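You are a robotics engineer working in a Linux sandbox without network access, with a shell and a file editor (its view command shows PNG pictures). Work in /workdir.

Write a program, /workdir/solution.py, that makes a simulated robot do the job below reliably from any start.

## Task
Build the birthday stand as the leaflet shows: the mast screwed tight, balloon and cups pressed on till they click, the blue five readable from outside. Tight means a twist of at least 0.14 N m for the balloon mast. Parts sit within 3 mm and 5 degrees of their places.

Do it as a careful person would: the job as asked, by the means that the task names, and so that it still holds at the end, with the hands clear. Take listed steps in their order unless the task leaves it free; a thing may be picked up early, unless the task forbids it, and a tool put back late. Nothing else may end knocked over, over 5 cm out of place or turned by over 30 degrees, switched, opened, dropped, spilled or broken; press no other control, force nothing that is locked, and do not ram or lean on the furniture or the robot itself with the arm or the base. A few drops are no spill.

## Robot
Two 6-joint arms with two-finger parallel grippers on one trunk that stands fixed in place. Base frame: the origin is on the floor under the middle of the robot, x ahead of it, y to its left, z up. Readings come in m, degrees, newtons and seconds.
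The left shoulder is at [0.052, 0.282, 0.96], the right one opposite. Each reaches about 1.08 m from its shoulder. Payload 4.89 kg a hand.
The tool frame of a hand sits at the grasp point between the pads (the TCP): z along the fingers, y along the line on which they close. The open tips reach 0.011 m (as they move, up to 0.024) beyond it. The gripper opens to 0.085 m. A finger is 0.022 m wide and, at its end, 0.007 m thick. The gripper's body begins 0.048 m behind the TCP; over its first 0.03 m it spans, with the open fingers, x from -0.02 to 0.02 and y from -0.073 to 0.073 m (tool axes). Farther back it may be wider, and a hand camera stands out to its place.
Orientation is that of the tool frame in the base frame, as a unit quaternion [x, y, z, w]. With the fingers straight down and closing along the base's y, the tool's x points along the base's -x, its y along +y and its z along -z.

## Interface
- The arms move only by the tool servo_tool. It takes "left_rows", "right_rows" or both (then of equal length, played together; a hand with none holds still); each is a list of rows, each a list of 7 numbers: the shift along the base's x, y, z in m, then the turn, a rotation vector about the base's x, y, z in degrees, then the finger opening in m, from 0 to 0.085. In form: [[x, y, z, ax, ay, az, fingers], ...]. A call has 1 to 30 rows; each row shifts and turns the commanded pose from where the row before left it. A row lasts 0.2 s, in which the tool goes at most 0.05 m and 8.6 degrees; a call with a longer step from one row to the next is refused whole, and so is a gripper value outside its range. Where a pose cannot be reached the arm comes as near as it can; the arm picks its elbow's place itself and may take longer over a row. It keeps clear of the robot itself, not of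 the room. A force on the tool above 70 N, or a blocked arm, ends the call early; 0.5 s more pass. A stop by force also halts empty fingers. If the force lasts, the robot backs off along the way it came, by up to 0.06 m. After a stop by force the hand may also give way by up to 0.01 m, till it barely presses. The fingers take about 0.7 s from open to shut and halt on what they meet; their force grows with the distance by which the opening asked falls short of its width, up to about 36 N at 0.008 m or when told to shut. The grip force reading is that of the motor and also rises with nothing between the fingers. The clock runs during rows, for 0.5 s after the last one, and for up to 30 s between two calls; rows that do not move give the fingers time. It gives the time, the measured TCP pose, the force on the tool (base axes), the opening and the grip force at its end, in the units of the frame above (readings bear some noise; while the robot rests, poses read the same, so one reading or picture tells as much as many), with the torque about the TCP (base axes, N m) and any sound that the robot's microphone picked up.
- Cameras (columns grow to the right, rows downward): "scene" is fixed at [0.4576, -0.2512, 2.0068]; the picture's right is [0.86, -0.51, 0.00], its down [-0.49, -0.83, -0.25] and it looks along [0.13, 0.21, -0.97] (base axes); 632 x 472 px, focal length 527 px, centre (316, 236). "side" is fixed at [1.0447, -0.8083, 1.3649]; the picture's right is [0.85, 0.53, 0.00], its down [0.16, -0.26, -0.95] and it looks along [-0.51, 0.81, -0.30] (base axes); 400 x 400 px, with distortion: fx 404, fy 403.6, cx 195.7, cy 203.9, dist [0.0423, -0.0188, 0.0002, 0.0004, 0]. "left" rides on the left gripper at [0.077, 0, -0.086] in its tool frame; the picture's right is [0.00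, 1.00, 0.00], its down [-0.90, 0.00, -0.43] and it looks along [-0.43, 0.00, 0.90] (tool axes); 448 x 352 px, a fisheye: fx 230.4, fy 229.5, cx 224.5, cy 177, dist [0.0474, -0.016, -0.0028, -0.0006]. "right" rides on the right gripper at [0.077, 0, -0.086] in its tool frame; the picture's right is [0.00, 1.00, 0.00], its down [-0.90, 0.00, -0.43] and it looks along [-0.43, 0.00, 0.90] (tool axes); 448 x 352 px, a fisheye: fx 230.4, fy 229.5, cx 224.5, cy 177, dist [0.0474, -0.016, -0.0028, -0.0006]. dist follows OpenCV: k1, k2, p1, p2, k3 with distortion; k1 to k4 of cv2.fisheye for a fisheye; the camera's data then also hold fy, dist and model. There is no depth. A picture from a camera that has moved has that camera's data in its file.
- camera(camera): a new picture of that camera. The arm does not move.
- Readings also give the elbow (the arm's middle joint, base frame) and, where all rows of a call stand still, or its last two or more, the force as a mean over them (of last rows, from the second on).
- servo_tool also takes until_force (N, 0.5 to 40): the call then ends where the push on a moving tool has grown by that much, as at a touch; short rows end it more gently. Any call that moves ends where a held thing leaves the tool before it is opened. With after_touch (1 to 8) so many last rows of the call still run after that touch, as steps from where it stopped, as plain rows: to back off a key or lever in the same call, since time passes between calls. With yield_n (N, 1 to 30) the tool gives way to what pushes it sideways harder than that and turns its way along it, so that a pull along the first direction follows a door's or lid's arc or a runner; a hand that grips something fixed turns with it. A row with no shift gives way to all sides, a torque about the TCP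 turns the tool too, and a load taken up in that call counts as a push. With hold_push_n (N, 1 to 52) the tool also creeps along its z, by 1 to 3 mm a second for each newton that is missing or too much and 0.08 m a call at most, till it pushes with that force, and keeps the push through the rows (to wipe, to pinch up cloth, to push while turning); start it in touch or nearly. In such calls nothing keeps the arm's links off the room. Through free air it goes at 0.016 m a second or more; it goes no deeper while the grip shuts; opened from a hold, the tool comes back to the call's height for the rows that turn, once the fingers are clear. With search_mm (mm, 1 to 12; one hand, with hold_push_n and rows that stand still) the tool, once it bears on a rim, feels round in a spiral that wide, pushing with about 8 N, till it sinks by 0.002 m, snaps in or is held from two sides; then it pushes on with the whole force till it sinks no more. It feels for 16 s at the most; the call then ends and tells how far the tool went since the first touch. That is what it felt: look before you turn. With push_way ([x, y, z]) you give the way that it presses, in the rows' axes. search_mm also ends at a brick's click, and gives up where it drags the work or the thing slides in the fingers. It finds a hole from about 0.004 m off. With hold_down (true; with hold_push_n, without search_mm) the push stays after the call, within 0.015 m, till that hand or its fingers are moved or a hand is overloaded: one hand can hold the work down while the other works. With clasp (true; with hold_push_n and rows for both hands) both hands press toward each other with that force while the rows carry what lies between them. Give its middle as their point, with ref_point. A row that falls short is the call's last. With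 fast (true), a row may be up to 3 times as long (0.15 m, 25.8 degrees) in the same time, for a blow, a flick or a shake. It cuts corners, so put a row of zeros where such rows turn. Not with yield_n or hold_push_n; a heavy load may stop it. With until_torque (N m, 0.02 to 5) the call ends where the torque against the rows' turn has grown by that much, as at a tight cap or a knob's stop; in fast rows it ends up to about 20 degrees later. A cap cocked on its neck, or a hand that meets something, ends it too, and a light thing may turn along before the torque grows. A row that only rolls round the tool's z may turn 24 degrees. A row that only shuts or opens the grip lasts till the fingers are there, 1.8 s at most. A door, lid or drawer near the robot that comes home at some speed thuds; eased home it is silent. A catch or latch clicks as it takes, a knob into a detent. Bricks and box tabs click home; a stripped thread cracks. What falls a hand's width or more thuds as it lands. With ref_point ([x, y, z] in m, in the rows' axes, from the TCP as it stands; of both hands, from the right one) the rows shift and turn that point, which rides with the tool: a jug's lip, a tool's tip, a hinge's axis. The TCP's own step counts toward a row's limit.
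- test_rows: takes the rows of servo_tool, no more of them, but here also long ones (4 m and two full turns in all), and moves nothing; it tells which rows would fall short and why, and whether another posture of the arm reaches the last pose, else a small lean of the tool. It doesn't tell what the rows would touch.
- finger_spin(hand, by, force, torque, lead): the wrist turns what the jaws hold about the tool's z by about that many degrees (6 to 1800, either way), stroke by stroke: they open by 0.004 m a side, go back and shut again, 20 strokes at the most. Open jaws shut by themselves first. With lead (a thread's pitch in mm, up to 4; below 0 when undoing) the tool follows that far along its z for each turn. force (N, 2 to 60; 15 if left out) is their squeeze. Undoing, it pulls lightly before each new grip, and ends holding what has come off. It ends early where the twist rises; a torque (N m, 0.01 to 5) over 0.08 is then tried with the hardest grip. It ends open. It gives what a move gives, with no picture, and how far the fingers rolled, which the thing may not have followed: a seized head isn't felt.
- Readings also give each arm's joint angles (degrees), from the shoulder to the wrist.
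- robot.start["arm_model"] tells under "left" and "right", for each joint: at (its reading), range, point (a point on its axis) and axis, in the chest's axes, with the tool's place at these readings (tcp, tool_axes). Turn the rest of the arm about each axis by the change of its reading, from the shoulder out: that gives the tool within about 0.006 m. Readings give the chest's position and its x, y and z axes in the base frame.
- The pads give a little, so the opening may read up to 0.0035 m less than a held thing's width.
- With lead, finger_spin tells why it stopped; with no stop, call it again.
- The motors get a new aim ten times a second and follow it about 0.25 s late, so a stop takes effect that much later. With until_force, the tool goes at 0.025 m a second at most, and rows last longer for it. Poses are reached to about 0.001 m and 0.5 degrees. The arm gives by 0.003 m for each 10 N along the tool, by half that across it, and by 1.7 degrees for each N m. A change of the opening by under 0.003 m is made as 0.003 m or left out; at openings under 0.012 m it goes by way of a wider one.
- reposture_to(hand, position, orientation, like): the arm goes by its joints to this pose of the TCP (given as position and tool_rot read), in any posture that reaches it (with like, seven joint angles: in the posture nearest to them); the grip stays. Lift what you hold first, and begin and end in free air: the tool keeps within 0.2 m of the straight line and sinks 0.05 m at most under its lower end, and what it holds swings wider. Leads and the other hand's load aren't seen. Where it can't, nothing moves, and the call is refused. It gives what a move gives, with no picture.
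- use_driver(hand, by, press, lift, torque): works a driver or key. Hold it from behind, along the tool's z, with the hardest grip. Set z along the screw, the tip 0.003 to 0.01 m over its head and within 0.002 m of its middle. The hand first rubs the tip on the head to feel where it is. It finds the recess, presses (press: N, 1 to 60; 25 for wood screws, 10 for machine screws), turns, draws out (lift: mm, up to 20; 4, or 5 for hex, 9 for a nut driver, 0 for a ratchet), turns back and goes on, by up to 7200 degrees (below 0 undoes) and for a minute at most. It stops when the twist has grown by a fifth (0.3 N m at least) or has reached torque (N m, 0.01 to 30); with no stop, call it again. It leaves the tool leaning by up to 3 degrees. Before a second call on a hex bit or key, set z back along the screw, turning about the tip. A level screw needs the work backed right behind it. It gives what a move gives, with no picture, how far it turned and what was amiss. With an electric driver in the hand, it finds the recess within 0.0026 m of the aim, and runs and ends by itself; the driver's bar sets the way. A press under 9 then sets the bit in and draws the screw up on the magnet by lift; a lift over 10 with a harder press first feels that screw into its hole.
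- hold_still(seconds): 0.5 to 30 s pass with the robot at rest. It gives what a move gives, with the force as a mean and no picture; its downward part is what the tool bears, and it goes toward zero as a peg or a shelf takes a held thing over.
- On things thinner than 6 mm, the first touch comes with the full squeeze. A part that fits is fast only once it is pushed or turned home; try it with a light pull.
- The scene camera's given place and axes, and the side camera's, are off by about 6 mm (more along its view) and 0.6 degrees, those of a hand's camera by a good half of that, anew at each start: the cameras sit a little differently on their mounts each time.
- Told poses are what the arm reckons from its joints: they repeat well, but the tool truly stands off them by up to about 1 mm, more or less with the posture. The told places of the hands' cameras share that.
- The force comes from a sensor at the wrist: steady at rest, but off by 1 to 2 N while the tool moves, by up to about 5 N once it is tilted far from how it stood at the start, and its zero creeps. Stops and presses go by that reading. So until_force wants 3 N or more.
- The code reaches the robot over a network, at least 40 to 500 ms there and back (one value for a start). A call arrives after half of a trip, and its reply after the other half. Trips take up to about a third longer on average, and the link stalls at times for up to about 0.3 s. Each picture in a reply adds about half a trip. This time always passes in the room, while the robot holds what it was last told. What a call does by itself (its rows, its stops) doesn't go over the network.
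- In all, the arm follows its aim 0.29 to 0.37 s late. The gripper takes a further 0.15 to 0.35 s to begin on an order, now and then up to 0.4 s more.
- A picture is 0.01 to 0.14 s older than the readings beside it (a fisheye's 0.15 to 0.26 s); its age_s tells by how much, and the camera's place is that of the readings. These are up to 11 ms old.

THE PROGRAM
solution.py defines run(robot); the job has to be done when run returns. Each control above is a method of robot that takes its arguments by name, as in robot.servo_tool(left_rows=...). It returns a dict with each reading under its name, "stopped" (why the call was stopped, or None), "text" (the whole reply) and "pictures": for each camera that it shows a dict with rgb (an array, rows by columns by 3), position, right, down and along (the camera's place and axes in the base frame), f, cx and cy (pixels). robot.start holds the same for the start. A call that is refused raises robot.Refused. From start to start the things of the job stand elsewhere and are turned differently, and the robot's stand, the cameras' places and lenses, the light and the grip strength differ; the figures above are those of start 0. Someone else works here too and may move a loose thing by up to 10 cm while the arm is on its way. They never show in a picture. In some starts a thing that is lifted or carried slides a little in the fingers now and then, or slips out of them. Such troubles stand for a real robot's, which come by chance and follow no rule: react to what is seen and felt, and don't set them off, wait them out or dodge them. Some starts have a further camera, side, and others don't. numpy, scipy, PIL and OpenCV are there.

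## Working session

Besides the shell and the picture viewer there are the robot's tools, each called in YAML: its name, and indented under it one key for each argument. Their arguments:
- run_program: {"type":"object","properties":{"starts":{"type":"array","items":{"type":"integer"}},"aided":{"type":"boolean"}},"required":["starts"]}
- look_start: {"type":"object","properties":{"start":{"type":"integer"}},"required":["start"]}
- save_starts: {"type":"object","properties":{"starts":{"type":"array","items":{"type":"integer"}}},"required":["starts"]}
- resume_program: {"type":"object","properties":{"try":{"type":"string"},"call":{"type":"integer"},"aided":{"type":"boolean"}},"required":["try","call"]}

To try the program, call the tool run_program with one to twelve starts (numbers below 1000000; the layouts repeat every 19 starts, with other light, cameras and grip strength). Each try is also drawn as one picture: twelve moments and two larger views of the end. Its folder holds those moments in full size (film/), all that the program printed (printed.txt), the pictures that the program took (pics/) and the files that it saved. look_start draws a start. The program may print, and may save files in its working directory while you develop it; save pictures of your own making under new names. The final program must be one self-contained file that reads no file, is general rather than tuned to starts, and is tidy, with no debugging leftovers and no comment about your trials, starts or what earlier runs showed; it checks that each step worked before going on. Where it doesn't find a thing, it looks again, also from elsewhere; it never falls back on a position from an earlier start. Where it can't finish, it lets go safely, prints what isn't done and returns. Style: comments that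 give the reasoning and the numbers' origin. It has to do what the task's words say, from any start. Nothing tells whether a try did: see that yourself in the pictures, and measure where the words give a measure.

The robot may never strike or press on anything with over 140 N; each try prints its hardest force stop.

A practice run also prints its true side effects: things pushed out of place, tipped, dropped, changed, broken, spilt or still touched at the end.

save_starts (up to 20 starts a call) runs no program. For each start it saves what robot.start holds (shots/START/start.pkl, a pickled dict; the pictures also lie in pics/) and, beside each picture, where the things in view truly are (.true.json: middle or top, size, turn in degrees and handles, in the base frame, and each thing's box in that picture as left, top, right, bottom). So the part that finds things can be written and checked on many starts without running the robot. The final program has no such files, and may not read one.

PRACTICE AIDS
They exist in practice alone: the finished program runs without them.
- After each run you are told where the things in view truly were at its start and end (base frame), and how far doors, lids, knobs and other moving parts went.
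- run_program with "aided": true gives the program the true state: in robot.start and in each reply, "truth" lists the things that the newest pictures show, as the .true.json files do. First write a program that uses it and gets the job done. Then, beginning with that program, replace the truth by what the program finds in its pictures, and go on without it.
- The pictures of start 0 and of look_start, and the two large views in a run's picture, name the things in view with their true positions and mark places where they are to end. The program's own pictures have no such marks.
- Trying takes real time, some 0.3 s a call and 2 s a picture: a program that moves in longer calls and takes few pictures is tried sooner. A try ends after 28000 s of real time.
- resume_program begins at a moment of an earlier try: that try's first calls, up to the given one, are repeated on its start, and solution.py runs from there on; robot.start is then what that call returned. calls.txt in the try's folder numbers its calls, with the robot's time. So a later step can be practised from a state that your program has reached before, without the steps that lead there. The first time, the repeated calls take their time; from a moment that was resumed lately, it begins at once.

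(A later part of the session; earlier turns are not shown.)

```bash
cd /workdir; cat src/a_geometry.py src/b_robot_model.py src/c_kit.py
```

```text
"""Builds the birthday stand: mast, balloon, five cups, star, heart and five, five candles.

Every step is the same loop: survey the table from above, look at the part from close by, grip it
(by way of the other hand if no one grip serves for both taking and placing), measure how it sits
in the fingers and where its seat is, feel it home, and check the result.

Lengths are metres and angles degrees. A pose is a 4 x 4 matrix; most helpers take stacks of them.
"""
import collections
import contextlib
import copy
import functools
import heapq
import itertools
from dataclasses import dataclass, replace

import cv2
import numpy as np
from scipy import ndimage
from scipy.optimize import least_squares
from scipy.spatial import ConvexHull
from scipy.spatial.transform import Rotation

MM = 0.001
UP = np.array([0.0, 0.0, 1.0])


class Setback(Exception):
    """An attempt went wrong in a way that looking again and retrying may cure."""


# ---------------------------------------------------------------------------------------------
# Poses and solids
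# ---------------------------------------------------------------------------------------------

def length(v):
    return np.linalg.norm(v, axis=-1)


def unit(v):
    return v / np.maximum(length(v), 1e-12)[..., None]


def dot(a, b):
    return (a * b).sum(-1)


def ramp(value, none, full):
    """0 where the value is at `none` or short of it, 1 at `full` or beyond."""
    return np.clip((value - none) / (full - none), 0, 1)


def pose(position=(0, 0, 0), axes=np.eye(3)):
    position, axes = np.asarray(position, float), np.asarray(axes, float)
    result = np.zeros(np.broadcast_shapes(position.shape[:-1], axes.shape[:-2]) + (4, 4))
    result[..., :3, :3], result[..., :3, 3], result[..., 3, 3] = axes, position, 1
    return result


def turn(axis, degrees):
    """Rotation about 'x', 'y' or 'z'."""
    vector = np.radians(degrees)[..., None] * np.eye(3)['xyz'.index(axis)]
    axes = Rotation.from_rotvec(vector.reshape(-1, 3)).as_matrix()
    return pose(axes=axes.reshape(vector.shape + (3,)))


def nudge(step):
    """The pose for a shift (step[:3]) and a rotation vector in radians (step[3:])."""
    return pose(step[:3], Rotation.from_rotvec(step[3:]).as_matrix())


def inverse(p):
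    axes = np.swapaxes(p[..., :3, :3], -1, -2)
    return pose(-(axes @ p[..., :3, 3:])[..., 0], axes)


def carry(p, points):
    """Points given in the frame of a pose, in the frame that the pose is given in."""
    points = np.asarray(points, float)
    if points.ndim == 1:
        return p[..., :3, :3] @ points + p[..., :3, 3]
    return points @ np.swapaxes(p[..., :3, :3], -1, -2) + p[..., None, :3, 3]


def origin(p):
    return p[..., :3, 3]


def z_axis(p):
    return p[..., :3, 2]


def angle(a, b):
    return np.degrees(np.arccos(np.clip(dot(unit(a), unit(b)), -1, 1)))


def swing(a, b):
    """The angle of the turn that takes one pose's axes to the other's."""
    return np.degrees(np.arccos(np.clip(((a[..., :3, :3] * b[..., :3, :3]).sum((-1, -2)) - 1) / 2, -1, 1)))


def heading(v):
    return np.degrees(np.arctan2(v[..., 1], v[..., 0]))


def along(start, direction):
    """A pose at start whose z axis has the given direction."""
    return pose(start) @ turn('z', heading(direction)) @ turn('y', angle(direction, UP))


def circle(radius, count, z=0.0):
    a = np.linspace(0, 2 * np.pi, count, endpoint=False)
    return np.c_[radius * np.cos(a), radius * np.sin(a), np.full(count, z)]


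@dataclass
class Block:
    """A box, or a cylinder along z, in the frame `place`, grown on all sides by `pad`."""
    place: np.ndarray
    half: np.ndarray
    round: bool = False
    pad: float = 0.0

    def at(self, p, pad=0.0):
        return Block(p @ self.place, self.half, self.round, self.pad + pad)

    def distance(self, points):
        local = np.abs((points - origin(self.place)) @ self.place[:3, :3])
        if self.round:
            local[..., 0], local[..., 1] = np.hypot(local[..., 0], local[..., 1]), 0
        excess = local - self.half
        return length(np.maximum(excess, 0)) + np.minimum(excess.max(-1), 0) - self.pad

    def corners(self):
        half = self.half + self.pad
        if self.round:
            return carry(self.place, np.r_[circle(half[0], 16, -half[2]), circle(half[0], 16, half[2])])
        return carry(self.place, np.array(list(itertools.product((-1, 1), repeat=3))) * half)

    def skin(self, spacing):
        """Points all over the surface, for testing this block against others."""
        ticks = [np.linspace(-1, 1, int(np.ceil(2 * h / spacing)) + 1) for h in self.half]
        grid = np.array(list(itertools.product(*ticks)))
        grid = grid[np.abs(grid).max(1) > 0.999]
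        if self.round:
            grid[:, :2] = unit(grid[:, :2]) * np.abs(grid[:, :2]).max(1, keepdims=True)
        return carry(self.place, grid * self.half)


def box(low, high, scale=MM):
    low, high = np.array(low) * scale, np.array(high) * scale
    return Block(pose((low + high) / 2), np.abs(high - low) / 2)


def drum(radius, bottom, top):
    """Cylinder on the z axis, from sizes in mm."""
    return Block(pose((0, 0, (bottom + top) / 2 * MM)), np.array([radius, radius, (top - bottom) / 2]) * MM, True)


def rod(a, b, radius):
    return Block(along((a + b) / 2, b - a), np.array([0, 0, length(b - a) / 2]), pad=radius)


def gaps(points, pads, blocks, enough=0.03):
    """For each row of padded points, the least distance to the blocks, counted up to `enough`."""
    flat, pads = points.reshape(-1, 3), np.broadcast_to(pads, points.shape[:-1]).ravel()
    least = np.full(len(flat), enough)
    x, y, z = flat.T.copy()
    for block in blocks:
        reach = np.abs(block.place[:3, :3]) @ block.half + block.pad + enough
        mid = origin(block.place)
        near = np.flatnonzero(np.abs(z - mid[2]) < reach[2] + pads)
        near = near[(np.abs(x[near] - mid[0]) < reach[0] + pads[near])
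                    & (np.abs(y[near] - mid[1]) < reach[1] + pads[near])]
        if len(near):
            least[near] = np.minimum(least[near], block.distance(flat[near]) - pads[near])
    return least.reshape(points.shape[:-1]).min(-1)


# ---------------------------------------------------------------------------------------------
# The robot's shape and joints
# ---------------------------------------------------------------------------------------------

HANDS = ('left', 'right')
OTHER = {'left': 'right', 'right': 'left'}
MIRROR = {'left': -1.0, 'right': 1.0}
DOWN = turn('y', 180)                       # fingers down, closing along the base's y

# Link lengths, as read from the joint axes in robot.start['arm_model'].
ARM_BASE = {'left': np.array([0.06, 0.42, 0.96]), 'right': np.array([0.06, -0.42, 0.96])}
UPPER_ARM, FOREARM, SIDE_STEP, WRIST_LINK, HAND_LINK = 0.425, 0.392, 0.134, 0.1, 0.242
# Joint limits for planning: inside the real ones, off the stretched elbow and the straight wrist,
# and with the elbow kept in front of the wall behind the robot.
JOINT_LOW = np.array([-35, -22, 10, -58, 20, -170])
JOINT_HIGH = np.array([95, 75, 150, 200, 160, 170])

# Hand camera in the tool frame (x right, y down, z along the view), from the robot's description.
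HAND_CAMERA = pose((0.077, 0, -0.086)) @ turn('y', -25.5) @ turn('z', 90)


def joints_for(hand, tool):
    """Elbow-up joint angles for tool poses, and by how many degrees they keep inside the limits."""
    side, z, x = MIRROR[hand], z_axis(tool), tool[..., :3, 0]
    wrist = origin(tool) - HAND_LINK * z - ARM_BASE[hand]
    spread = np.hypot(wrist[..., 0], wrist[..., 1])
    swing = np.arctan2(wrist[..., 1], wrist[..., 0]) - side * np.arcsin(np.minimum(SIDE_STEP / spread, 1))
    outward = np.stack([np.cos(swing), np.sin(swing), 0 * swing], -1)
    across = np.cross(UP, outward)
    link = unit(np.cross(z, across))
    forearm_end = wrist - WRIST_LINK * link
    far, high = dot(forearm_end, outward), forearm_end[..., 2]
    elbow = np.arccos(np.clip((far ** 2 + high ** 2 - UPPER_ARM ** 2 - FOREARM ** 2)
                              / (2 * UPPER_ARM * FOREARM), -1, 1))
    shoulder = np.arctan2(far, high) - np.arctan2(FOREARM * np.sin(elbow), UPPER_ARM + FOREARM * np.cos(elbow))
    bend = shoulder + elbow - np.arctan2(-link[..., 2], dot(link, outward))
    lean = np.arccos(np.clip(side * dot(z, across), -1, 1))
    roll = np.arctan2(-side * dot(np.cross(link, x), z), -dot(link, x))
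    q = np.degrees(np.stack([side * swing, shoulder, elbow, bend, lean, roll], -1))
    return q, np.minimum(q - JOINT_LOW, JOINT_HIGH - q).min(-1)


def arm_at(hand, q):
    """The tool pose at joint angles q, and the arm as rods (start, end, radius)."""
    side, q = MIRROR[hand], np.radians(q)
    swing, shoulder, elbow, bend, lean, roll = np.moveaxis(q, -1, 0)[..., None]
    outward = np.cos(swing) * np.array([1, 0, 0]) + side * np.sin(swing) * np.array([0, 1, 0])
    inward = side * np.cross(UP, outward)
    knee = ARM_BASE[hand] + UPPER_ARM * (np.sin(shoulder) * outward + np.cos(shoulder) * UP)
    end = knee + FOREARM * (np.sin(shoulder + elbow) * outward + np.cos(shoulder + elbow) * UP)
    dip = shoulder + elbow - bend
    link = np.cos(dip) * outward - np.sin(dip) * UP
    z = -np.sin(lean) * (np.sin(dip) * outward + np.cos(dip) * UP) + np.cos(lean) * inward
    x = -np.cos(roll) * link - side * np.sin(roll) * np.cross(z, link)
    bent = end + SIDE_STEP * inward
    wrist = bent + WRIST_LINK * link
    rods = [((ARM_BASE[hand] + knee) / 2 + SIDE_STEP * inward, knee + SIDE_STEP * inward, 0.065),
            (knee + 0.15 * inward, knee, 0.068), (knee, end, 0.052), (end - 0.02 * inward, bent, 0.05),
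            (bent - 0.025 * link, wrist, 0.05), (wrist - 0.025 * z, wrist + 0.1 * z, 0.05)]
    return pose(wrist + HAND_LINK * z, np.stack([x, np.cross(z, x), z], -1)), rods


def fingertip(opening):
    """How far the tips reach beyond the TCP: they swing on 57 mm links, from 11 mm (open) to 25 mm."""
    sine = (opening / 2 - 5 * MM) / (57.2 * MM)
    return 11 * MM + 57.2 * MM * (np.sqrt(1 - sine ** 2) - 0.755)


def gripper_blocks(opening):
    """The gripper in the tool frame, measured in pictures: the two pads first, then the rest."""
    inner, tip = opening / 2 / MM, fingertip(opening) / MM
    finger = [((-11, inner, tip - 37.5), (11, inner + 7.5, tip)),
              ((-9, inner + 7, tip - 37.5), (9, inner + 14, tip - 19)),
              ((-18, inner + 3, tip - 52), (18, inner + 33, tip - 36)),
              ((-19, 8, -72), (19, min(inner + 46, 75), tip - 52))]
    blocks = [box(np.multiply(low, (1, s, 1)), np.multiply(high, (1, s, 1))) for low, high in finger for s in (1, -1)]
    return blocks + [box((-20, -68, -95), (20, 68, -65)), box((-31, -38, -100), (31, 38, -48)), drum(40, -145, -100),
                     box((-57, -18, -121), (-31, 18, -82)), box((31, -22, -125), (100, 22, -80))]


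@functools.cache
def gripper_points(opening):
    """Points on the gripper with the room that each is given: none at the pads, 3 mm elsewhere."""
    blocks = gripper_blocks(opening)
    fine = np.concatenate([b.skin(8 * MM) for b in blocks[:2]])
    coarse = np.concatenate([b.skin(19 * MM) for b in blocks[2:]])
    coarse = coarse[gaps(coarse[:, None], 0, blocks) > -MM]
    return np.r_[fine, coarse], np.r_[np.zeros(len(fine)), np.full(len(coarse), 3 * MM)]


# ---------------------------------------------------------------------------------------------
# The kit. Sizes are in mm, measured in close pictures; each part's frame has its origin at the
# foot and z up the part as it stands when mounted.
# ---------------------------------------------------------------------------------------------

PAD_HALF = 11                               # half the width of a finger pad, mm


@dataclass(eq=False)
class Grip:
    tool: np.ndarray                        # the TCP in the part's frame
    width: float
    cost: float                             # 0 for the surest hold
    skew: float = 0.0                       # by this much the shutting fingers turn a lying part into line

    @property
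    def approach(self):
        """The TCP in the part's frame before the fingers shut."""
        pivot = pose(carry(self.tool, (0, 0, fingertip(self.width))) * UP)
        return pivot @ turn('x', self.skew) @ inverse(pivot) @ self.tool


def grips_at(width, pitch, past, height, cost, sides):
    """Grips with the fingertips `past` the part's axis at `height`, the tool pitched from coaxial.

    The camera may be on either side of the tool, and the tool may come from each of `sides`.
    """
    tips = pose((past * MM, 0, height * MM)) @ turn('y', -pitch) @ DOWN
    grips = []
    for tool in tips @ pose((0, 0, -fingertip(width * MM))) @ turn('z', [0, 180]):
        end_on = ramp(angle(origin(tool @ HAND_CAMERA) - origin(tips), UP), 30, 10)     # the part hides its own foot
        grips += [Grip(turn('z', side) @ tool, width * MM, cost + end_on) for side in sides]
    return grips


def corner_grips(width, stop, pitches, bites=(PAD_HALF,), cost=0.0, sides=(0,)):
    """Grips whose pads go no further along the part than `stop` and pass its axis by `bite`."""
    grips = []
    for pitch, bite in itertools.product(pitches, bites):
        sine, cosine = np.sin(np.radians(pitch)), np.cos(np.radians(pitch))
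        grips += grips_at(width, pitch, bite - PAD_HALF * abs(cosine), stop + np.copysign(PAD_HALF * sine, cosine),
                          cost + (PAD_HALF - bite) / 8, sides)
    return grips


def centre_grips(width, height, pitches, depths, cost=0.0):
    """Grips on a bulge at `height`, with the fingertips `depth` beyond its middle."""
    grips = []
    for pitch, depth in itertools.product(pitches, depths):
        sine, cosine = np.sin(np.radians(pitch)), np.cos(np.radians(pitch))
        grips += grips_at(width, pitch, depth * sine, height - depth * cosine, cost + ((max(depths) - depth) / 4.5) ** 2, (0,))
    return grips


def askew(grips):
    """The same grips for a part that lies so that the hand cannot turn square to it."""
    return [Grip(grip.tool, grip.width, grip.cost + abs(skew) / 5, skew) for grip in grips for skew in (-34, -17, 17, 34)]


def turned(*profiles):
    """Convex pieces of a lathed part, each from a list of (height, radius)."""
    return [np.concatenate([circle(r, 20, z) for z, r in profile]) * MM for profile in profiles]


def sawn(*outlines):
    """Convex pieces of a figure cut from 12 mm board, each from a list of (x, height)."""
    return [np.array([(x, y, z) for x, z in outline for y in (-6, 6)]) * MM for outline in outlines]


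def arc(x, z, radius, degrees):
    return [(x + radius * np.cos(a), z + radius * np.sin(a)) for a in np.radians(degrees)]


@dataclass(eq=False)
class Kind:
    name: str
    pieces: list                            # the coloured body as convex pieces, for pictures
    blocks: list                            # the whole part as a few solids, for clearance
    twins: np.ndarray                       # turns about z that leave the part the same
    rests: list                             # the ways it can stand or lie, the usual one first
    grips: list = ()
    seat: float = 0.0                       # height of its foot over the stand's top when home
    entry: float = 0.0                      # height of its foot when it first meets its seat
    lean: float = 0.0                       # most that the tool may lean from upright while placing
    bare: list = ()                         # pieces of bare wood, which only show by their edges

    def __post_init__(self):
        self.body = np.concatenate(self.pieces)
        self.skin = np.concatenate([block.skin(7 * MM) for block in self.blocks]) if self.grips else self.body
        self.middle = (self.body.min(0) + self.body.max(0)) / 2
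        self.radius = length(self.body - self.middle).max()
        self.round = len(self.twins) > 2

    def lowest(self, p):
        return carry(p, self.skin)[:, 2].min()


ANY_WAY = turn('z', np.arange(0, 360, 15))
STANDING = np.eye(4)


def figure(name, outlines, half_width, top, twins):
    """A flat figure on a 15 x 12 mm peg. Lying flat, it can only be taken by the peg's sides."""
    peg, body = box((-7.5, -6, 0), (7.5, 6, 20)), box((-half_width, -6, 17), (half_width, 6, top))
    grips = (corner_grips(12, 27, (0, 10, 20, 30, 40), sides=(0, 180))
             + corner_grips(15, 14, (91, 105, 120, 135), (4.5,), 1, sides=(90, 270)))
    return Kind(name, sawn(*outlines), [peg, body], turn('z', twins), [STANDING, turn('x', 90), turn('x', -90)],
                grips, -15 * MM, 0, 42, [peg.corners()])


MAST = Kind('mast', turned([(0, 17), (14.5, 17), (28, 7.2)], [(28, 7.2), (101, 7.2)]),
            [drum(17, 0, 17), drum(12, 17, 26), drum(7, 26, 101), drum(4, 101, 112)], ANY_WAY,
            [turn('y', 97), STANDING],
            corner_grips(13.6, 74, (0,)) + corner_grips(13.6, 33, (45, 60, 75, 90), (9, 6.5, 4))
            + corner_grips(13.6, 55, (105, 120, 135), (9, 6.5, 4))
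            + askew(corner_grips(13.6, 35, (45, 60), (5,)) + corner_grips(13.6, 55, (120, 135), (5,))), 0, 12 * MM, 1)
BALLOON = Kind('balloon', turned([(0, 11.5), (2, 11.5), (5, 7)],
                                 [(5, 7), (8, 10.5), (15, 16), (22, 19), (31.5, 20.7), (40, 19), (46, 15.5), (51, 9.5), (54, 2)]),
               [drum(11.5, 0, 10), drum(16, 10, 49), drum(20, 22, 40), drum(8, 49, 54)], ANY_WAY,
               [turn('y', 79), STANDING],
               centre_grips(41, 31.5, np.arange(0, 136, 15), (13, 10, 7))
               + askew(centre_grips(41, 31.5, (45, 75, 105), (11,))), 100 * MM, 112 * MM, 91)
CUP = Kind('cup', turned([(0, 7.5), (13, 7.5)], [(13, 14), (16.4, 16.6)], [(16, 9.5), (30.5, 9.6)]),
           [drum(7.5, 0, 13), drum(16, 13, 16.4), drum(9.5, 16.4, 30.5)], ANY_WAY,
           [STANDING, turn('y', 58), turn('y', 115), turn('y', 180)],
           corner_grips(19, 18, (0, 10, 20, 30)) + corner_grips(19, 22, (0,), cost=0.7)
           + corner_grips(19, 18, (45, 60, 75, 89), (11, 7), 1)
           + corner_grips(15, 11, (100, 120, 140, 160, 180), (11, 7), 1), -14 * MM, 0, 31)
CANDLE = Kind('candle', turned([(0, 6.5), (80, 6.5), (92, 2.3)]), [drum(6.5, 0, 92)], ANY_WAY,
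              [STANDING, turn('y', 90)],
              corner_grips(13, 50, (0, 10, 20, 30, 45)) + corner_grips(13, 46, (30, 45), (4.5,))
              + corner_grips(13, 12, (60, 75, 90), (4.5,)) + corner_grips(13, 34, (105, 120, 135), (4.5,)),
              2 * MM, 16.5 * MM, 46)
STAR = figure('star', [[(0, 35)] + arc(0, 35, 11.5, [a - 36]) + arc(0, 35, 23, [a]) + arc(0, 35, 11.5, [a + 36])
                       for a in range(90, 450, 72)], 22, 58, [0, 180])
HEART = figure('heart', [[(0, 19)] + arc(x, 44.5, 10.7, range(0, 360, 20)) for x in (-10, 10)], 21, 55, [0, 180])
FIVE_STROKE = [(11, 64), (-7.8, 64), (-8, 47.2)] + arc(-0.8, 36.7, 12.1, range(98, -161, -32))     # 7.5 mm wide
FIVE = figure('five', [arc(*a, 3.75, range(0, 360, 45)) + arc(*b, 3.75, range(0, 360, 45))
                       for a, b in zip(FIVE_STROKE, FIVE_STROKE[1:])], 16, 68, [0])


def rack(half_length, half_width):
    board = box((-half_length, -half_width, 0), (half_length, half_width, RACK_HEIGHT / MM))
    return Kind('rack', [board.corners()], [board], turn('z', [0, 180]), [STANDING])


RACK_HEIGHT, RACK_HOLE = 19 * MM, 14 * MM   # a rack's thickness, and the depth of its holes
RACKS = rack(140, 53), rack(75, 35)
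# The leaflet is an A3 sheet leaning back at 60 degrees; its solid takes in the prop behind it.
SHEET = box((-220, -9, 0), (220, 310, 0)).at(turn('x', 60))
LEAFLET = Kind('leaflet', [box((-210, 0, 0), (210, 300, 0)).at(turn('x', 60)).corners()],
               [box((-210, 0, -150), (210, 300, 0)).at(turn('x', 60))], turn('z', [0]), [STANDING])

# The stand: a disc with a stud in the middle and ten sites on a circle, two of them blank.
# Angles count from the direction in which its lettering reads.
STAND_RADIUS, STAND_HEIGHT, SITE_RADIUS = 115 * MM, 26 * MM, 92 * MM
ROUND_SITES, BLANK_SITES = (18, 90, 162, -126, -54), (-162, -18)
FIGURE_SITES = {STAR: 54, HEART: 126, FIVE: -90}          # as the leaflet's view from above shows


@dataclass(eq=False)
class Part:
    kind: Kind
    pose: np.ndarray                        # in the base frame; on the stand or in a hand, in their frames
    score: float = 1.0
    sunk: float = 0.0                       # so much of its foot is out of sight in a hole

    def blocks(self, frame=STANDING, pad=0.0):
        return [block.at(frame @ self.pose, pad) for block in self.kind.blocks]

    def pieces(self, frame=STANDING, more=()):
        pieces = [*self.kind.pieces, *more]
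        if self.sunk:
            pieces = [np.maximum(piece, [-1, -1, self.sunk]) for piece in pieces if piece[:, 2].max() > self.sunk]
        return [carry(frame @ self.pose, piece) for piece in pieces]

    def shape(self, frame=STANDING):
        return self.pieces(frame, self.kind.bare)

    def moved(self, frame):
        return replace(self, pose=frame @ self.pose)

    @property
    def middle(self):
        return carry(self.pose, self.kind.middle)


def site_pose(site):
    """A site in the stand's frame. Its -y axis, and so a figure's front, looks outward."""
    return turn('z', site) @ pose((SITE_RADIUS, 0, 0)) @ turn('z', 90)


def hole_at(site):
    """A hole's mouth, as a flat part in the stand's frame."""
    mouth = circle(7.85 * MM, 20) if site in ROUND_SITES else box((-8, -6.25, 0), (8, 6.25, 0)).corners()
    return Part(Kind('hole', [mouth], [], turn('z', [0]), []), site_pose(site))


HOLES = [hole_at(site) for site in (*ROUND_SITES, *FIGURE_SITES.values())]


def seated(kind, site=None):
    """A part at home, in the stand's frame."""
    place = STANDING if site is None else site_pose(site)
    return Part(kind, place @ pose((0, 0, kind.seat)), sunk=kind.entry - kind.seat if site is not None else 0.0)


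def leaflet_steps():
    """The parts at their places, in the order in which the leaflet has them mounted."""
    return ([seated(MAST), seated(BALLOON)] + [seated(CUP, site) for site in ROUND_SITES]
            + [seated(kind, site) for kind, site in FIGURE_SITES.items()]
            + [seated(CANDLE, site) for site in ROUND_SITES])
```

```bash
cd /workdir; cat src/d_view.py src/e_find.py
```

```text
# ---------------------------------------------------------------------------------------------
# Pictures
# ---------------------------------------------------------------------------------------------

def sample(image, pixels):
    """The image at the pixels (column, row), interpolated."""
    flat = np.asarray(pixels, np.float32).reshape(-1, pixels.shape[-2], 2)
    values = cv2.remap(image, flat, None, cv2.INTER_LINEAR, borderMode=cv2.BORDER_REPLICATE)
    return values.reshape(pixels.shape[:-1] + image.shape[2:])


def blur(image, sigma):
    return cv2.GaussianBlur(image, (0, 0), sigma)


def paint(canvas, outlines, corner=(0, 0), zoom=1):
    """Fills the convex hull of each set of pixels; the canvas starts at `corner` of the picture."""
    for pixels in outlines:
        fine = np.clip((pixels - corner + 0.5) * zoom - 0.5, -2e4, 2e4) * 16
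        cv2.fillConvexPoly(canvas, cv2.convexHull(fine.round().astype(np.int32)), 1, shift=4)
    return canvas


class View:
    """A picture with its camera, whose told pose is corrected by `trim`."""

    def __init__(self, picture, trim=np.eye(4)):
        axes = np.array([picture['right'], picture['down'], picture['along']]).T
        self.told = pose(picture['position'], Rotation.from_matrix(axes).as_matrix())
        self.pose = self.told @ trim
        self.focal = np.array([picture['f'], picture.get('fy', picture['f'])])
        self.centre = np.array([picture['cx'], picture['cy']])
        self.fisheye = picture['dist'] if picture.get('model') == 'fisheye' else None
        self.rgb = picture['rgb'].astype(np.float32)
        self.size = self.rgb.shape[:2]
        # In logarithms, shade and a camera's colour cast are both mere offsets.
        self.log = np.log(self.rgb + 8)
        smooth = blur(np.log(self.rgb + 24), 0.7)          # the offset keeps the grain of dark pixels down
        self.slopes = [cv2.Sobel(smooth, -1, *order, scale=1 / 8) for order in ((1, 0), (0, 1))]
        self.hidden = np.zeros(self.size, np.uint8)
        self.shown = {}
        if self.fisheye is not None:                        # the lens leaves the corners black
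            rows, columns = np.indices(self.size)
            self.hidden[np.hypot(columns - self.centre[0], rows - self.centre[1]) > 245] = 1

    def bend(self, off_axis):
        """Fisheye: distance from the picture's centre, in focal lengths, for an angle off the axis."""
        return off_axis * np.polyval([*self.fisheye[::-1], 1], off_axis ** 2)

    def project(self, points):
        local = (points - origin(self.pose)) @ self.pose[:3, :3]
        if self.fisheye is None:
            return local[..., :2] / np.maximum(local[..., 2:], 1e-3) * self.focal + self.centre
        off_axis = np.minimum(np.arctan2(length(local[..., :2]), local[..., 2]), 1.5)
        return unit(local[..., :2]) * self.bend(off_axis)[..., None] * self.focal + self.centre

    def rays(self, pixels):
        flat = (np.asarray(pixels, float) - self.centre) / self.focal
        if self.fisheye is None:
            off_axis = np.arctan(length(flat))
        else:
            table = np.linspace(0, 1.4, 300)
            off_axis = np.interp(length(flat), self.bend(table), table)
        local = np.concatenate([unit(flat) * np.sin(off_axis)[..., None], np.cos(off_axis)[..., None]], -1)
        return local @ self.pose[:3, :3].T

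    def on_level(self, pixels, z):
        """Where the rays meet a level plane; far away for those that never do."""
        rays, eye = self.rays(pixels), origin(self.pose)
        return eye + rays * ((z - eye[2]) / np.minimum(rays[..., 2], -1e-3))[..., None]

    def scale(self, point):
        """Pixels per metre at a point."""
        return self.focal[0] / length(point - origin(self.pose))

    def open_at(self, pixels, hidden=None):
        """Which pixels are inside the picture and not hidden."""
        inside = ((pixels > 1) & (pixels < np.array(self.size[::-1]) - 2)).all(-1)
        column, row = np.moveaxis(np.where(inside[..., None], pixels, 0).round().astype(int), -1, 0)
        return inside & ((self.hidden if hidden is None else hidden)[row, column] == 0)

    def cover(self, solids, canvas=None):
        """Paints convex solids, given by their points, as hidden."""
        ahead = [p[(p - origin(self.pose)) @ z_axis(self.pose) > 0.015] for p in solids]
        return paint(self.hidden if canvas is None else canvas, [self.project(p) for p in ahead if len(p) > 2])

    def level_map(self, middle, half, step):
        """Base-frame points of a square level grid, and the pixels that show them."""
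        ticks = np.arange(-half, half + step / 2, step)
        points = middle + np.stack(np.broadcast_arrays(ticks[None, :], ticks[:, None], 0), -1)
        return points, self.project(points)

    def read_colours(self, middle):
        """Fills `shown`: for each kind, how much each pixel looks like it, from 0 to 1.

        Colours count from the bare wood round `middle`, which takes out light and colour cast. The
        bounds lie between the clusters that the parts and the wood form in these coordinates.
        """
        pixels = self.level_map(middle, 0.3, 0.006)[1].reshape(-1, 2)
        ground = sample(self.log, pixels)[self.open_at(pixels)]
        if len(ground) < 50:
            raise Setback('the camera sees none of the table')
        warm = ground[:, 0] - ground[:, 2]
        ground = ground[(warm >= np.percentile(warm, 30)) & (ground[:, 1] >= np.percentile(ground[:, 1], 30))]
        tint = blur(self.log, 0.6) - np.median(ground, axis=0)
        red, blue, light = tint[..., 0] - tint[..., 1], tint[..., 2] - tint[..., 1], tint[..., 1]
        ruddy = red + 0.35 * blue           # a measure of hue that sheen leaves unchanged on wood
        # Sheen whitens whole patches of the table, so pale things are also told from what is round them.
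        window = int(np.clip(0.04 * self.scale(middle), 10, 60)) * 2 + 1
        local = blur(self.log, 0.6) - np.log(cv2.medianBlur(self.rgb.astype(np.uint8), window) + np.float32(8))
        yellow = ramp(np.maximum(blue, local[..., 2] - local[..., 1] - 0.1), -0.15, -0.4)
        glint = ramp(np.minimum(light, local[..., 1]), 0.12, 0.28) * ramp(red, 0.0, -0.06) * ramp(blue, 0.5, 0.4)
        # Glare on the floor is as pale as paper, but has no print on it.
        disc = cv2.getStructuringElement(cv2.MORPH_ELLIPSE, (window, window))
        paper = ramp(light + blue, 0.0, 0.2) * ramp(blue, 0.05, 0.15)
        paper = paper * cv2.dilate(ramp(blur(local[..., 2], 1.0), -0.25, -0.4), disc)
        self.shown = {
            'balloon': ramp(blue, 0.3, 0.55) * ramp(red, -0.12, 0.05),
            'five': ramp(blue - red, 0.4, 0.65) * ramp(red, -0.02, -0.14),
            'heart': ramp(red, 0.35, 0.6) * ramp(blue, -0.8, -0.5),
            'candle': ramp(ruddy, 0.2, 0.3) * ramp(red, 0.75, 0.55) * ramp(blue, -0.1, 0.0) * ramp(blue, 0.55, 0.4)
            * ramp(light, -1.4, -1.0),
            'star': yellow,
            'cup': np.maximum(yellow, glint),
            'mast': ramp(np.minimum(light + blue, local[..., 2]), 0.08, 0.3) * ramp(blue, 0.0, 0.1) * ramp(blue, 0.55, 0.4),
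            'leaflet': cv2.morphologyEx(paper, cv2.MORPH_CLOSE, disc),
            'rack': ramp(ruddy - 0.1 * light, 0.03, 0.07) * ramp(light, 0.1, 0.0) * ramp(light, -1.4, -1.0),
            'hole': ramp(local[..., 1], -0.1, -0.5),
            'mark': ramp(length(local), 0.2, 0.7)}


# ---------------------------------------------------------------------------------------------
# Finding things: first roughly, by colour and outline, then closely, by their edges
# ---------------------------------------------------------------------------------------------

def guess_stand(view, middle, half):
    """The stand's pose from its rim and its ring of sites, sought within `half` of `middle`, or None."""
    step = 2 * MM
    points, pixels = view.level_map(middle, half + STAND_RADIUS + 0.01, step)
    level = blur(sample(view.log, pixels), 1.0)
    slope = cv2.Sobel(level, -1, 1, 0) + 1j * cv2.Sobel(level, -1, 0, 1)
    # Squaring the slope makes an edge count the same whichever side of it is brighter.
    edges = (slope ** 2).sum(-1) / ((np.abs(slope) ** 2).sum(-1) + 0.04) * view.open_at(pixels)
    ticks = np.arange(-62, 63) * step
    offset = ticks[None, :] + 1j * ticks[:, None]
    ring = np.exp(-0.5 * ((np.abs(offset) - STAND_RADIUS) / step) ** 2)
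    kernel = ring * np.exp(2j * np.angle(offset)) / ring.sum()
    rim = cv2.filter2D(edges.real, -1, kernel.real) + cv2.filter2D(edges.imag, -1, kernel.imag)
    peaks = np.argwhere(rim == ndimage.maximum_filter(rim, 5))
    peaks = peaks[np.argsort(-rim[tuple(peaks.T)])[:6]]

    # Each used site shows a hole or a part; the blank ones and the wood between the sites are plain.
    marks = blur(view.shown['mark'], 3 * MM * view.scale(middle))
    used = np.array([origin(hole.pose) for hole in HOLES])
    plain = origin(site_pose(np.array([*BLANK_SITES * 4, *range(0, 360, 36)], float)))
    turns = turn('z', np.arange(0, 360, 1.5))
    best, best_score = None, 0.45
    for row, column in peaks:
        guesses = pose(points[row, column]) @ turns
        score = rim[row, column]
        for sites, sign in ((used, 1), (plain, -1)):
            at = view.project(carry(guesses, sites))
            seen = view.open_at(at)
            score = score + sign * (np.minimum(sample(marks, at), 0.6) * seen).sum(1) / (seen.sum(1) + 1)
        if score.max() > best_score:
            best, best_score = guesses[score.argmax()], score.max()
    return best


def resting(kind, turned_as, middle, ground):
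    """A part turned in some way, with its middle over a point and resting on the ground."""
    p = pose(middle - carry(turned_as, kind.middle)) @ turned_as
    height, sunk = ground(kind, p)
    return Part(kind, pose((0, 0, height - kind.lowest(p))) @ p, sunk=sunk)


def match(view, shown, hidden, kind, turns, middle, reach, ground):
    """Slides the outline for each way of resting over the picture near `middle`; gives the best Part.

    Its score is the overlap over the union of outline and colour, which also punishes colour that
    spills out round the outline.
    """
    radius, rim = 22, 30                                    # every part is drawn to the same size, px
    zoom = radius / (kind.radius * view.scale(middle))
    slack = int(reach * view.scale(middle) * zoom) + 1
    centre = view.project(middle)
    ticks = np.arange(-rim - slack, rim + slack + 1) / zoom
    pixels = centre + np.stack(np.meshgrid(ticks, ticks), -1)
    seen = view.open_at(pixels, hidden).astype(np.float32)
    colour = sample(shown if zoom > 0.7 else blur(shown, 0.4 / zoom), pixels) * seen
    best = Part(kind, pose(middle), 0.0)
    for turned_as in turns:
        guess = resting(kind, turned_as, middle, ground)
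        at = view.project(guess.middle)
        fine = paint(np.zeros((2 * (2 * rim + 1),) * 2, np.uint8), map(view.project, guess.pieces()),
                     at + 0.5 - (rim + 0.5) / zoom, 2 * zoom)
        inside = cv2.resize(fine.astype(np.float32), None, fx=0.5, fy=0.5, interpolation=cv2.INTER_AREA)
        halo = cv2.dilate(inside, np.ones((9, 9), np.uint8)) - inside
        overlap, spill, area = (cv2.matchTemplate(a, b, cv2.TM_CCORR)
                                for a, b in ((colour, inside), (colour, halo), (seen, inside)))
        score = overlap / (0.7 * area + 0.3 * inside.sum() + spill + 1e-6)
        row, column = np.unravel_index(score.argmax(), score.shape)
        if score.max() > best.score:
            spot = view.on_level(pixels[rim + row, rim + column], guess.middle[2])
            best = replace(resting(kind, turned_as, spot, ground), score=float(score.max()))
    return best


def overlap(view, part, hidden):
    """The same score for a part at a given pose."""
    outlines = [view.project(piece) for piece in part.pieces()]
    pixels = np.concatenate(outlines)
    low = np.clip(pixels.min(0) - 6, 0, np.array(view.size[::-1]) - 1).astype(int)
    high = np.maximum(pixels.max(0).astype(int) + 7, low + 1)
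    window = np.s_[low[1]:high[1], low[0]:high[0]]
    seen = hidden[window] == 0
    inside = paint(np.zeros(seen.shape, np.uint8), outlines, low)
    halo = cv2.dilate(inside, np.ones((9, 9), np.uint8)) - inside
    colour = view.shown[part.kind.name][window] * seen
    return float((colour * inside).sum() / ((inside * seen).sum() + (colour * halo).sum() + 30))


def match_any_way(view, shown, hidden, kind, middle, ground):
    """Tries every way of resting and every heading, then the best one more finely."""
    best, best_trust, plain = None, 1.0, False
    for rest in kind.rests:
        upright = abs(rest[2, 2]) > 0.99
        headings = np.arange(0, 360 / len(kind.twins) if upright else 360, 15)
        found = match(view, shown, hidden, kind, turn('z', headings) @ rest, middle, 0.6 * kind.radius, ground)
        trust = 1.0 if rest is kind.rests[0] else 0.8       # an odd way of resting has to be plainly better
        if best is None or found.score * trust > best.score * best_trust:
            best, best_trust, plain = found, trust, upright and kind.round
    if best.score < 0.2:
        return best
    turns = turn('z', [0] if plain else np.arange(-9, 10, 3)) @ pose(axes=best.pose[:3, :3])
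    best = match(view, shown, hidden, kind, turns, best.middle, 0.15 * kind.radius, ground)
    return replace(best, score=best.score * best_trust)


def detect(view, kind, hidden, allowed, ground, level, tries):
    """Parts of a kind, best first, from the strongest patches of its colour among the allowed pixels."""
    shown = view.shown[kind.name]
    left = shown * allowed * (hidden == 0)
    if not left.any():
        return []
    scale = view.scale(view.on_level(ndimage.center_of_mass(allowed)[::-1], level))
    shrink = min(1.0, 12 / (kind.radius * scale))
    found = []
    for _ in range(tries):
        density = blur(cv2.resize(left, None, fx=shrink, fy=shrink, interpolation=cv2.INTER_AREA),
                       0.3 * kind.radius * scale * shrink)
        if density.max() < 0.08:
            break
        peak = (np.array(np.unravel_index(density.argmax(), density.shape))[::-1] + 0.5) / shrink - 0.5
        middle = view.on_level(peak, level + carry(kind.rests[0], kind.middle)[2] - kind.lowest(kind.rests[0]))
        part = match_any_way(view, shown, hidden, kind, middle, ground)
        spent = np.zeros(view.size, np.uint8)
        cv2.circle(spent, tuple(int(v) for v in peak), int(0.4 * kind.radius * scale) + 1, 1, -1)
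        if part.score > 0.2:
            view.cover(part.pieces(), spent)
            if all(length(part.middle - other.middle) > 15 * MM for other in found):
                found.append(part)
        left = left * (cv2.dilate(spent, np.ones((5, 5), np.uint8)) == 0)
    return sorted(found, key=lambda part: -part.score)


def outline(view, pieces, hidden):
    """Base-frame points along the visible outline of convex pieces, with its outward normals in the picture."""
    points, normals, hulls = [], [], [view.project(piece) for piece in pieces]
    for piece, pixels in zip(pieces, hulls):
        order = cv2.convexHull(pixels.astype(np.float32), returnPoints=False)[:, 0]
        following = np.roll(order, -1)
        sides = pixels[following] - pixels[order]
        ends = np.r_[0, np.cumsum(length(sides))]
        where = np.interp(np.arange(0.5, ends[-1], 1.5), ends, np.arange(len(ends)))
        side, share = where.astype(int), (where % 1)[:, None]
        points.append(piece[order[side]] * (1 - share) + piece[following[side]] * share)
        normals.append(unit(sides[side] @ [[0, -1], [1, 0]]))
    points, normals = np.concatenate(points), np.concatenate(normals)
    pixels = view.project(points)
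    keep = view.open_at(pixels + 2 * normals, hidden) & view.open_at(pixels - 2 * normals, hidden)
    if len(pieces) > 1 and keep.any():                      # drop the seams between the pieces
        corner = pixels[keep].min(0) - 5
        union = paint(np.zeros((3 * (pixels[keep].max(0) + 5 - corner)).astype(int)[::-1], np.uint8), hulls, corner, 3)
        for out in (0.7, 2.0):
            keep &= sample(union, ((pixels + out * normals - corner + 0.5) * 3 - 0.5).round()) == 0
    return points[keep], normals[keep]


def edges_near(view, shown, pixels, normals, reach):
    """The four best edges on each normal: their offsets in pixels, and how well each suits (0 to 1).

    An edge suits if it runs along the outline, and the more so if the part's colour ends there.
    """
    ticks = np.arange(-reach - 2, reach + 2.1, 0.5)
    line = pixels[:, None] + ticks[:, None] * normals[:, None]
    by_column, by_row = (sample(slope, line) for slope in view.slopes)
    nx, ny = normals.T[..., None, None]
    across, lengthwise = length(by_column * nx + by_row * ny), length(by_row * nx - by_column * ny)
    before, here, after = across[:, 3:-5], across[:, 4:-4], across[:, 5:-3]
    own = sample(shown, line)
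    suits = (((here > before) & (here >= after)) * ramp(here - lengthwise[:, 4:-4], 0.008, 0.06)
             * (0.55 + 0.45 * own[:, :-8]) * (1 - 0.6 * own[:, 8:]))
    offsets = ticks[4:-4] + 0.25 * (before - after) / np.minimum(before - 2 * here + after, -1e-6) * (suits > 0)
    best = np.argsort(-suits, axis=1)[:, :4]
    return np.take_along_axis(offsets, best, 1), np.take_along_axis(suits, best, 1)


@dataclass
class Sighting:
    """A part to be fitted in a view, and the pixels that other things hide."""
    view: View
    part: Part
    hidden: np.ndarray
    weight: float = 1.0


def fit_edges(sightings, frames, sigmas, reach):
    """Finds the step that lays the outlines on edges that are at most `reach` pixels off.

    frames(step) gives for each sighting the frame in which its part's pose counts, and sigmas say how
    far each number of the step is expected to stray from zero. Gives the step and the share of the
    visible outline that lies on an edge.
    """
    # Light and shade make a thing look a little bigger or smaller. A last unknown takes that up,
    # or it would be read as distance.
    sigmas = np.r_[sigmas, 0.5 * MM]
    step, random = np.zeros(len(sigmas)), np.random.default_rng(0)         # the step counts in sigmas
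    for first, reach in ((True, reach), (False, 3), (False, 2)):
        rows = []
        tried = [frames(((step + d) * sigmas)[:-1]) for d in np.r_[[0 * step], 1e-3 * np.eye(len(step))[:-1]]]
        for s, placed in zip(sightings, np.swapaxes(tried, 0, 1)):
            points, normals = outline(s.view, s.part.shape(placed[0]), s.hidden)
            if len(points):
                pixels = s.view.project(carry(placed @ inverse(placed[0]), points))
                swell = s.view.scale(points) * sigmas[-1]
                rows.append((np.c_[dot(pixels[1:] - pixels[0], normals).T * 1e3, swell], np.full(len(points), s.weight),
                             *edges_near(s.view, s.view.shown[s.part.kind.name],
                                         pixels[0] + step[-1] * swell[:, None] * normals, normals, reach)))
        if sum(len(row[1]) for row in rows) < 15:
            return (step * sigmas)[:-1], 0.0
        slopes, weight, offsets, suits = map(np.concatenate, zip(*rows))
        offsets = offsets + (slopes @ step)[:, None]

        def support(moved, width):
            return suits * np.exp(-0.5 * ((moved[..., None] - offsets) / width) ** 2)

        if first:                           # a narrowing random search, so that a near edge cannot trap the fit
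            trials, every = random.normal(size=(500, len(step))), len(weight) // 120 + 1
            for width in np.geomspace(max(reach / 4, 1), 1, 4):
                moved = trials @ slopes[::every].T
                near = suits[::every] * np.exp(-0.5 * ((moved[..., None] - offsets[::every]) / width) ** 2)
                merit = 60 * np.average(near.max(-1), 1, weight[::every]) - 0.5 * dot(trials, trials)
                best = trials[np.argsort(-merit)[:25]]
                spread = np.linalg.inv(np.eye(len(step)) * 4 + slopes.T @ slopes / (len(slopes) * width ** 2) * 2)
                trials = np.r_[best, np.repeat(best, 12, 0) + random.multivariate_normal(0 * step, spread, 300)]
            step = best[0]
        for width in (1.3, 1.0, 0.8):
            near = support(slopes @ step, width)
            trust = 0.5 * weight * near.max(1)
            edge = np.take_along_axis(offsets, near.argmax(1)[:, None], 1)[:, 0]
            step = np.linalg.solve(slopes.T @ (trust[:, None] * slopes) + np.eye(len(step)), slopes.T @ (trust * edge))
    return (step * sigmas)[:-1], float(np.average(support(slopes @ step, 1.0).max(1), weights=weight))


def settle(views, part, hiddens, about, sigmas, reach=10):
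    """Fits one part in several views. It may shift along and turn about the axes of the pose `about`."""
    def moved(step):
        return about @ nudge(step) @ inverse(about)

    # A view that shows the part end on has a short outline, but tells as much as any other.
    extents = np.array([len(outline(view, part.shape(), hidden)[0]) + 30 for view, hidden in zip(views, hiddens)])
    sightings = [Sighting(view, part, hidden, weight) for view, hidden, weight in zip(views, hiddens, extents.mean() / extents)]
    step, quality = fit_edges(sightings, lambda step: [moved(step)] * len(views),
                              np.r_[sigmas[:3], np.radians(sigmas[3:])], reach)
    return replace(part.moved(moved(step)), score=quality)


def likelier(usual, unusual):
    """Of two fits, the one with more freedom is only believed if it is plainly better."""
    return unusual if unusual.score > usual.score + 0.07 else usual


def slide(view, part, hidden, reach):
    """Fits a part that can only shift and turn on the level, by up to about `reach` pixels."""
    shift = 0.4 * reach / view.scale(part.middle)
    return settle([view], part, [hidden], pose(part.middle),
                  [shift, shift, 1e-6, 1e-4, 1e-4, min(np.degrees(shift / part.kind.radius), 10)], reach)
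```

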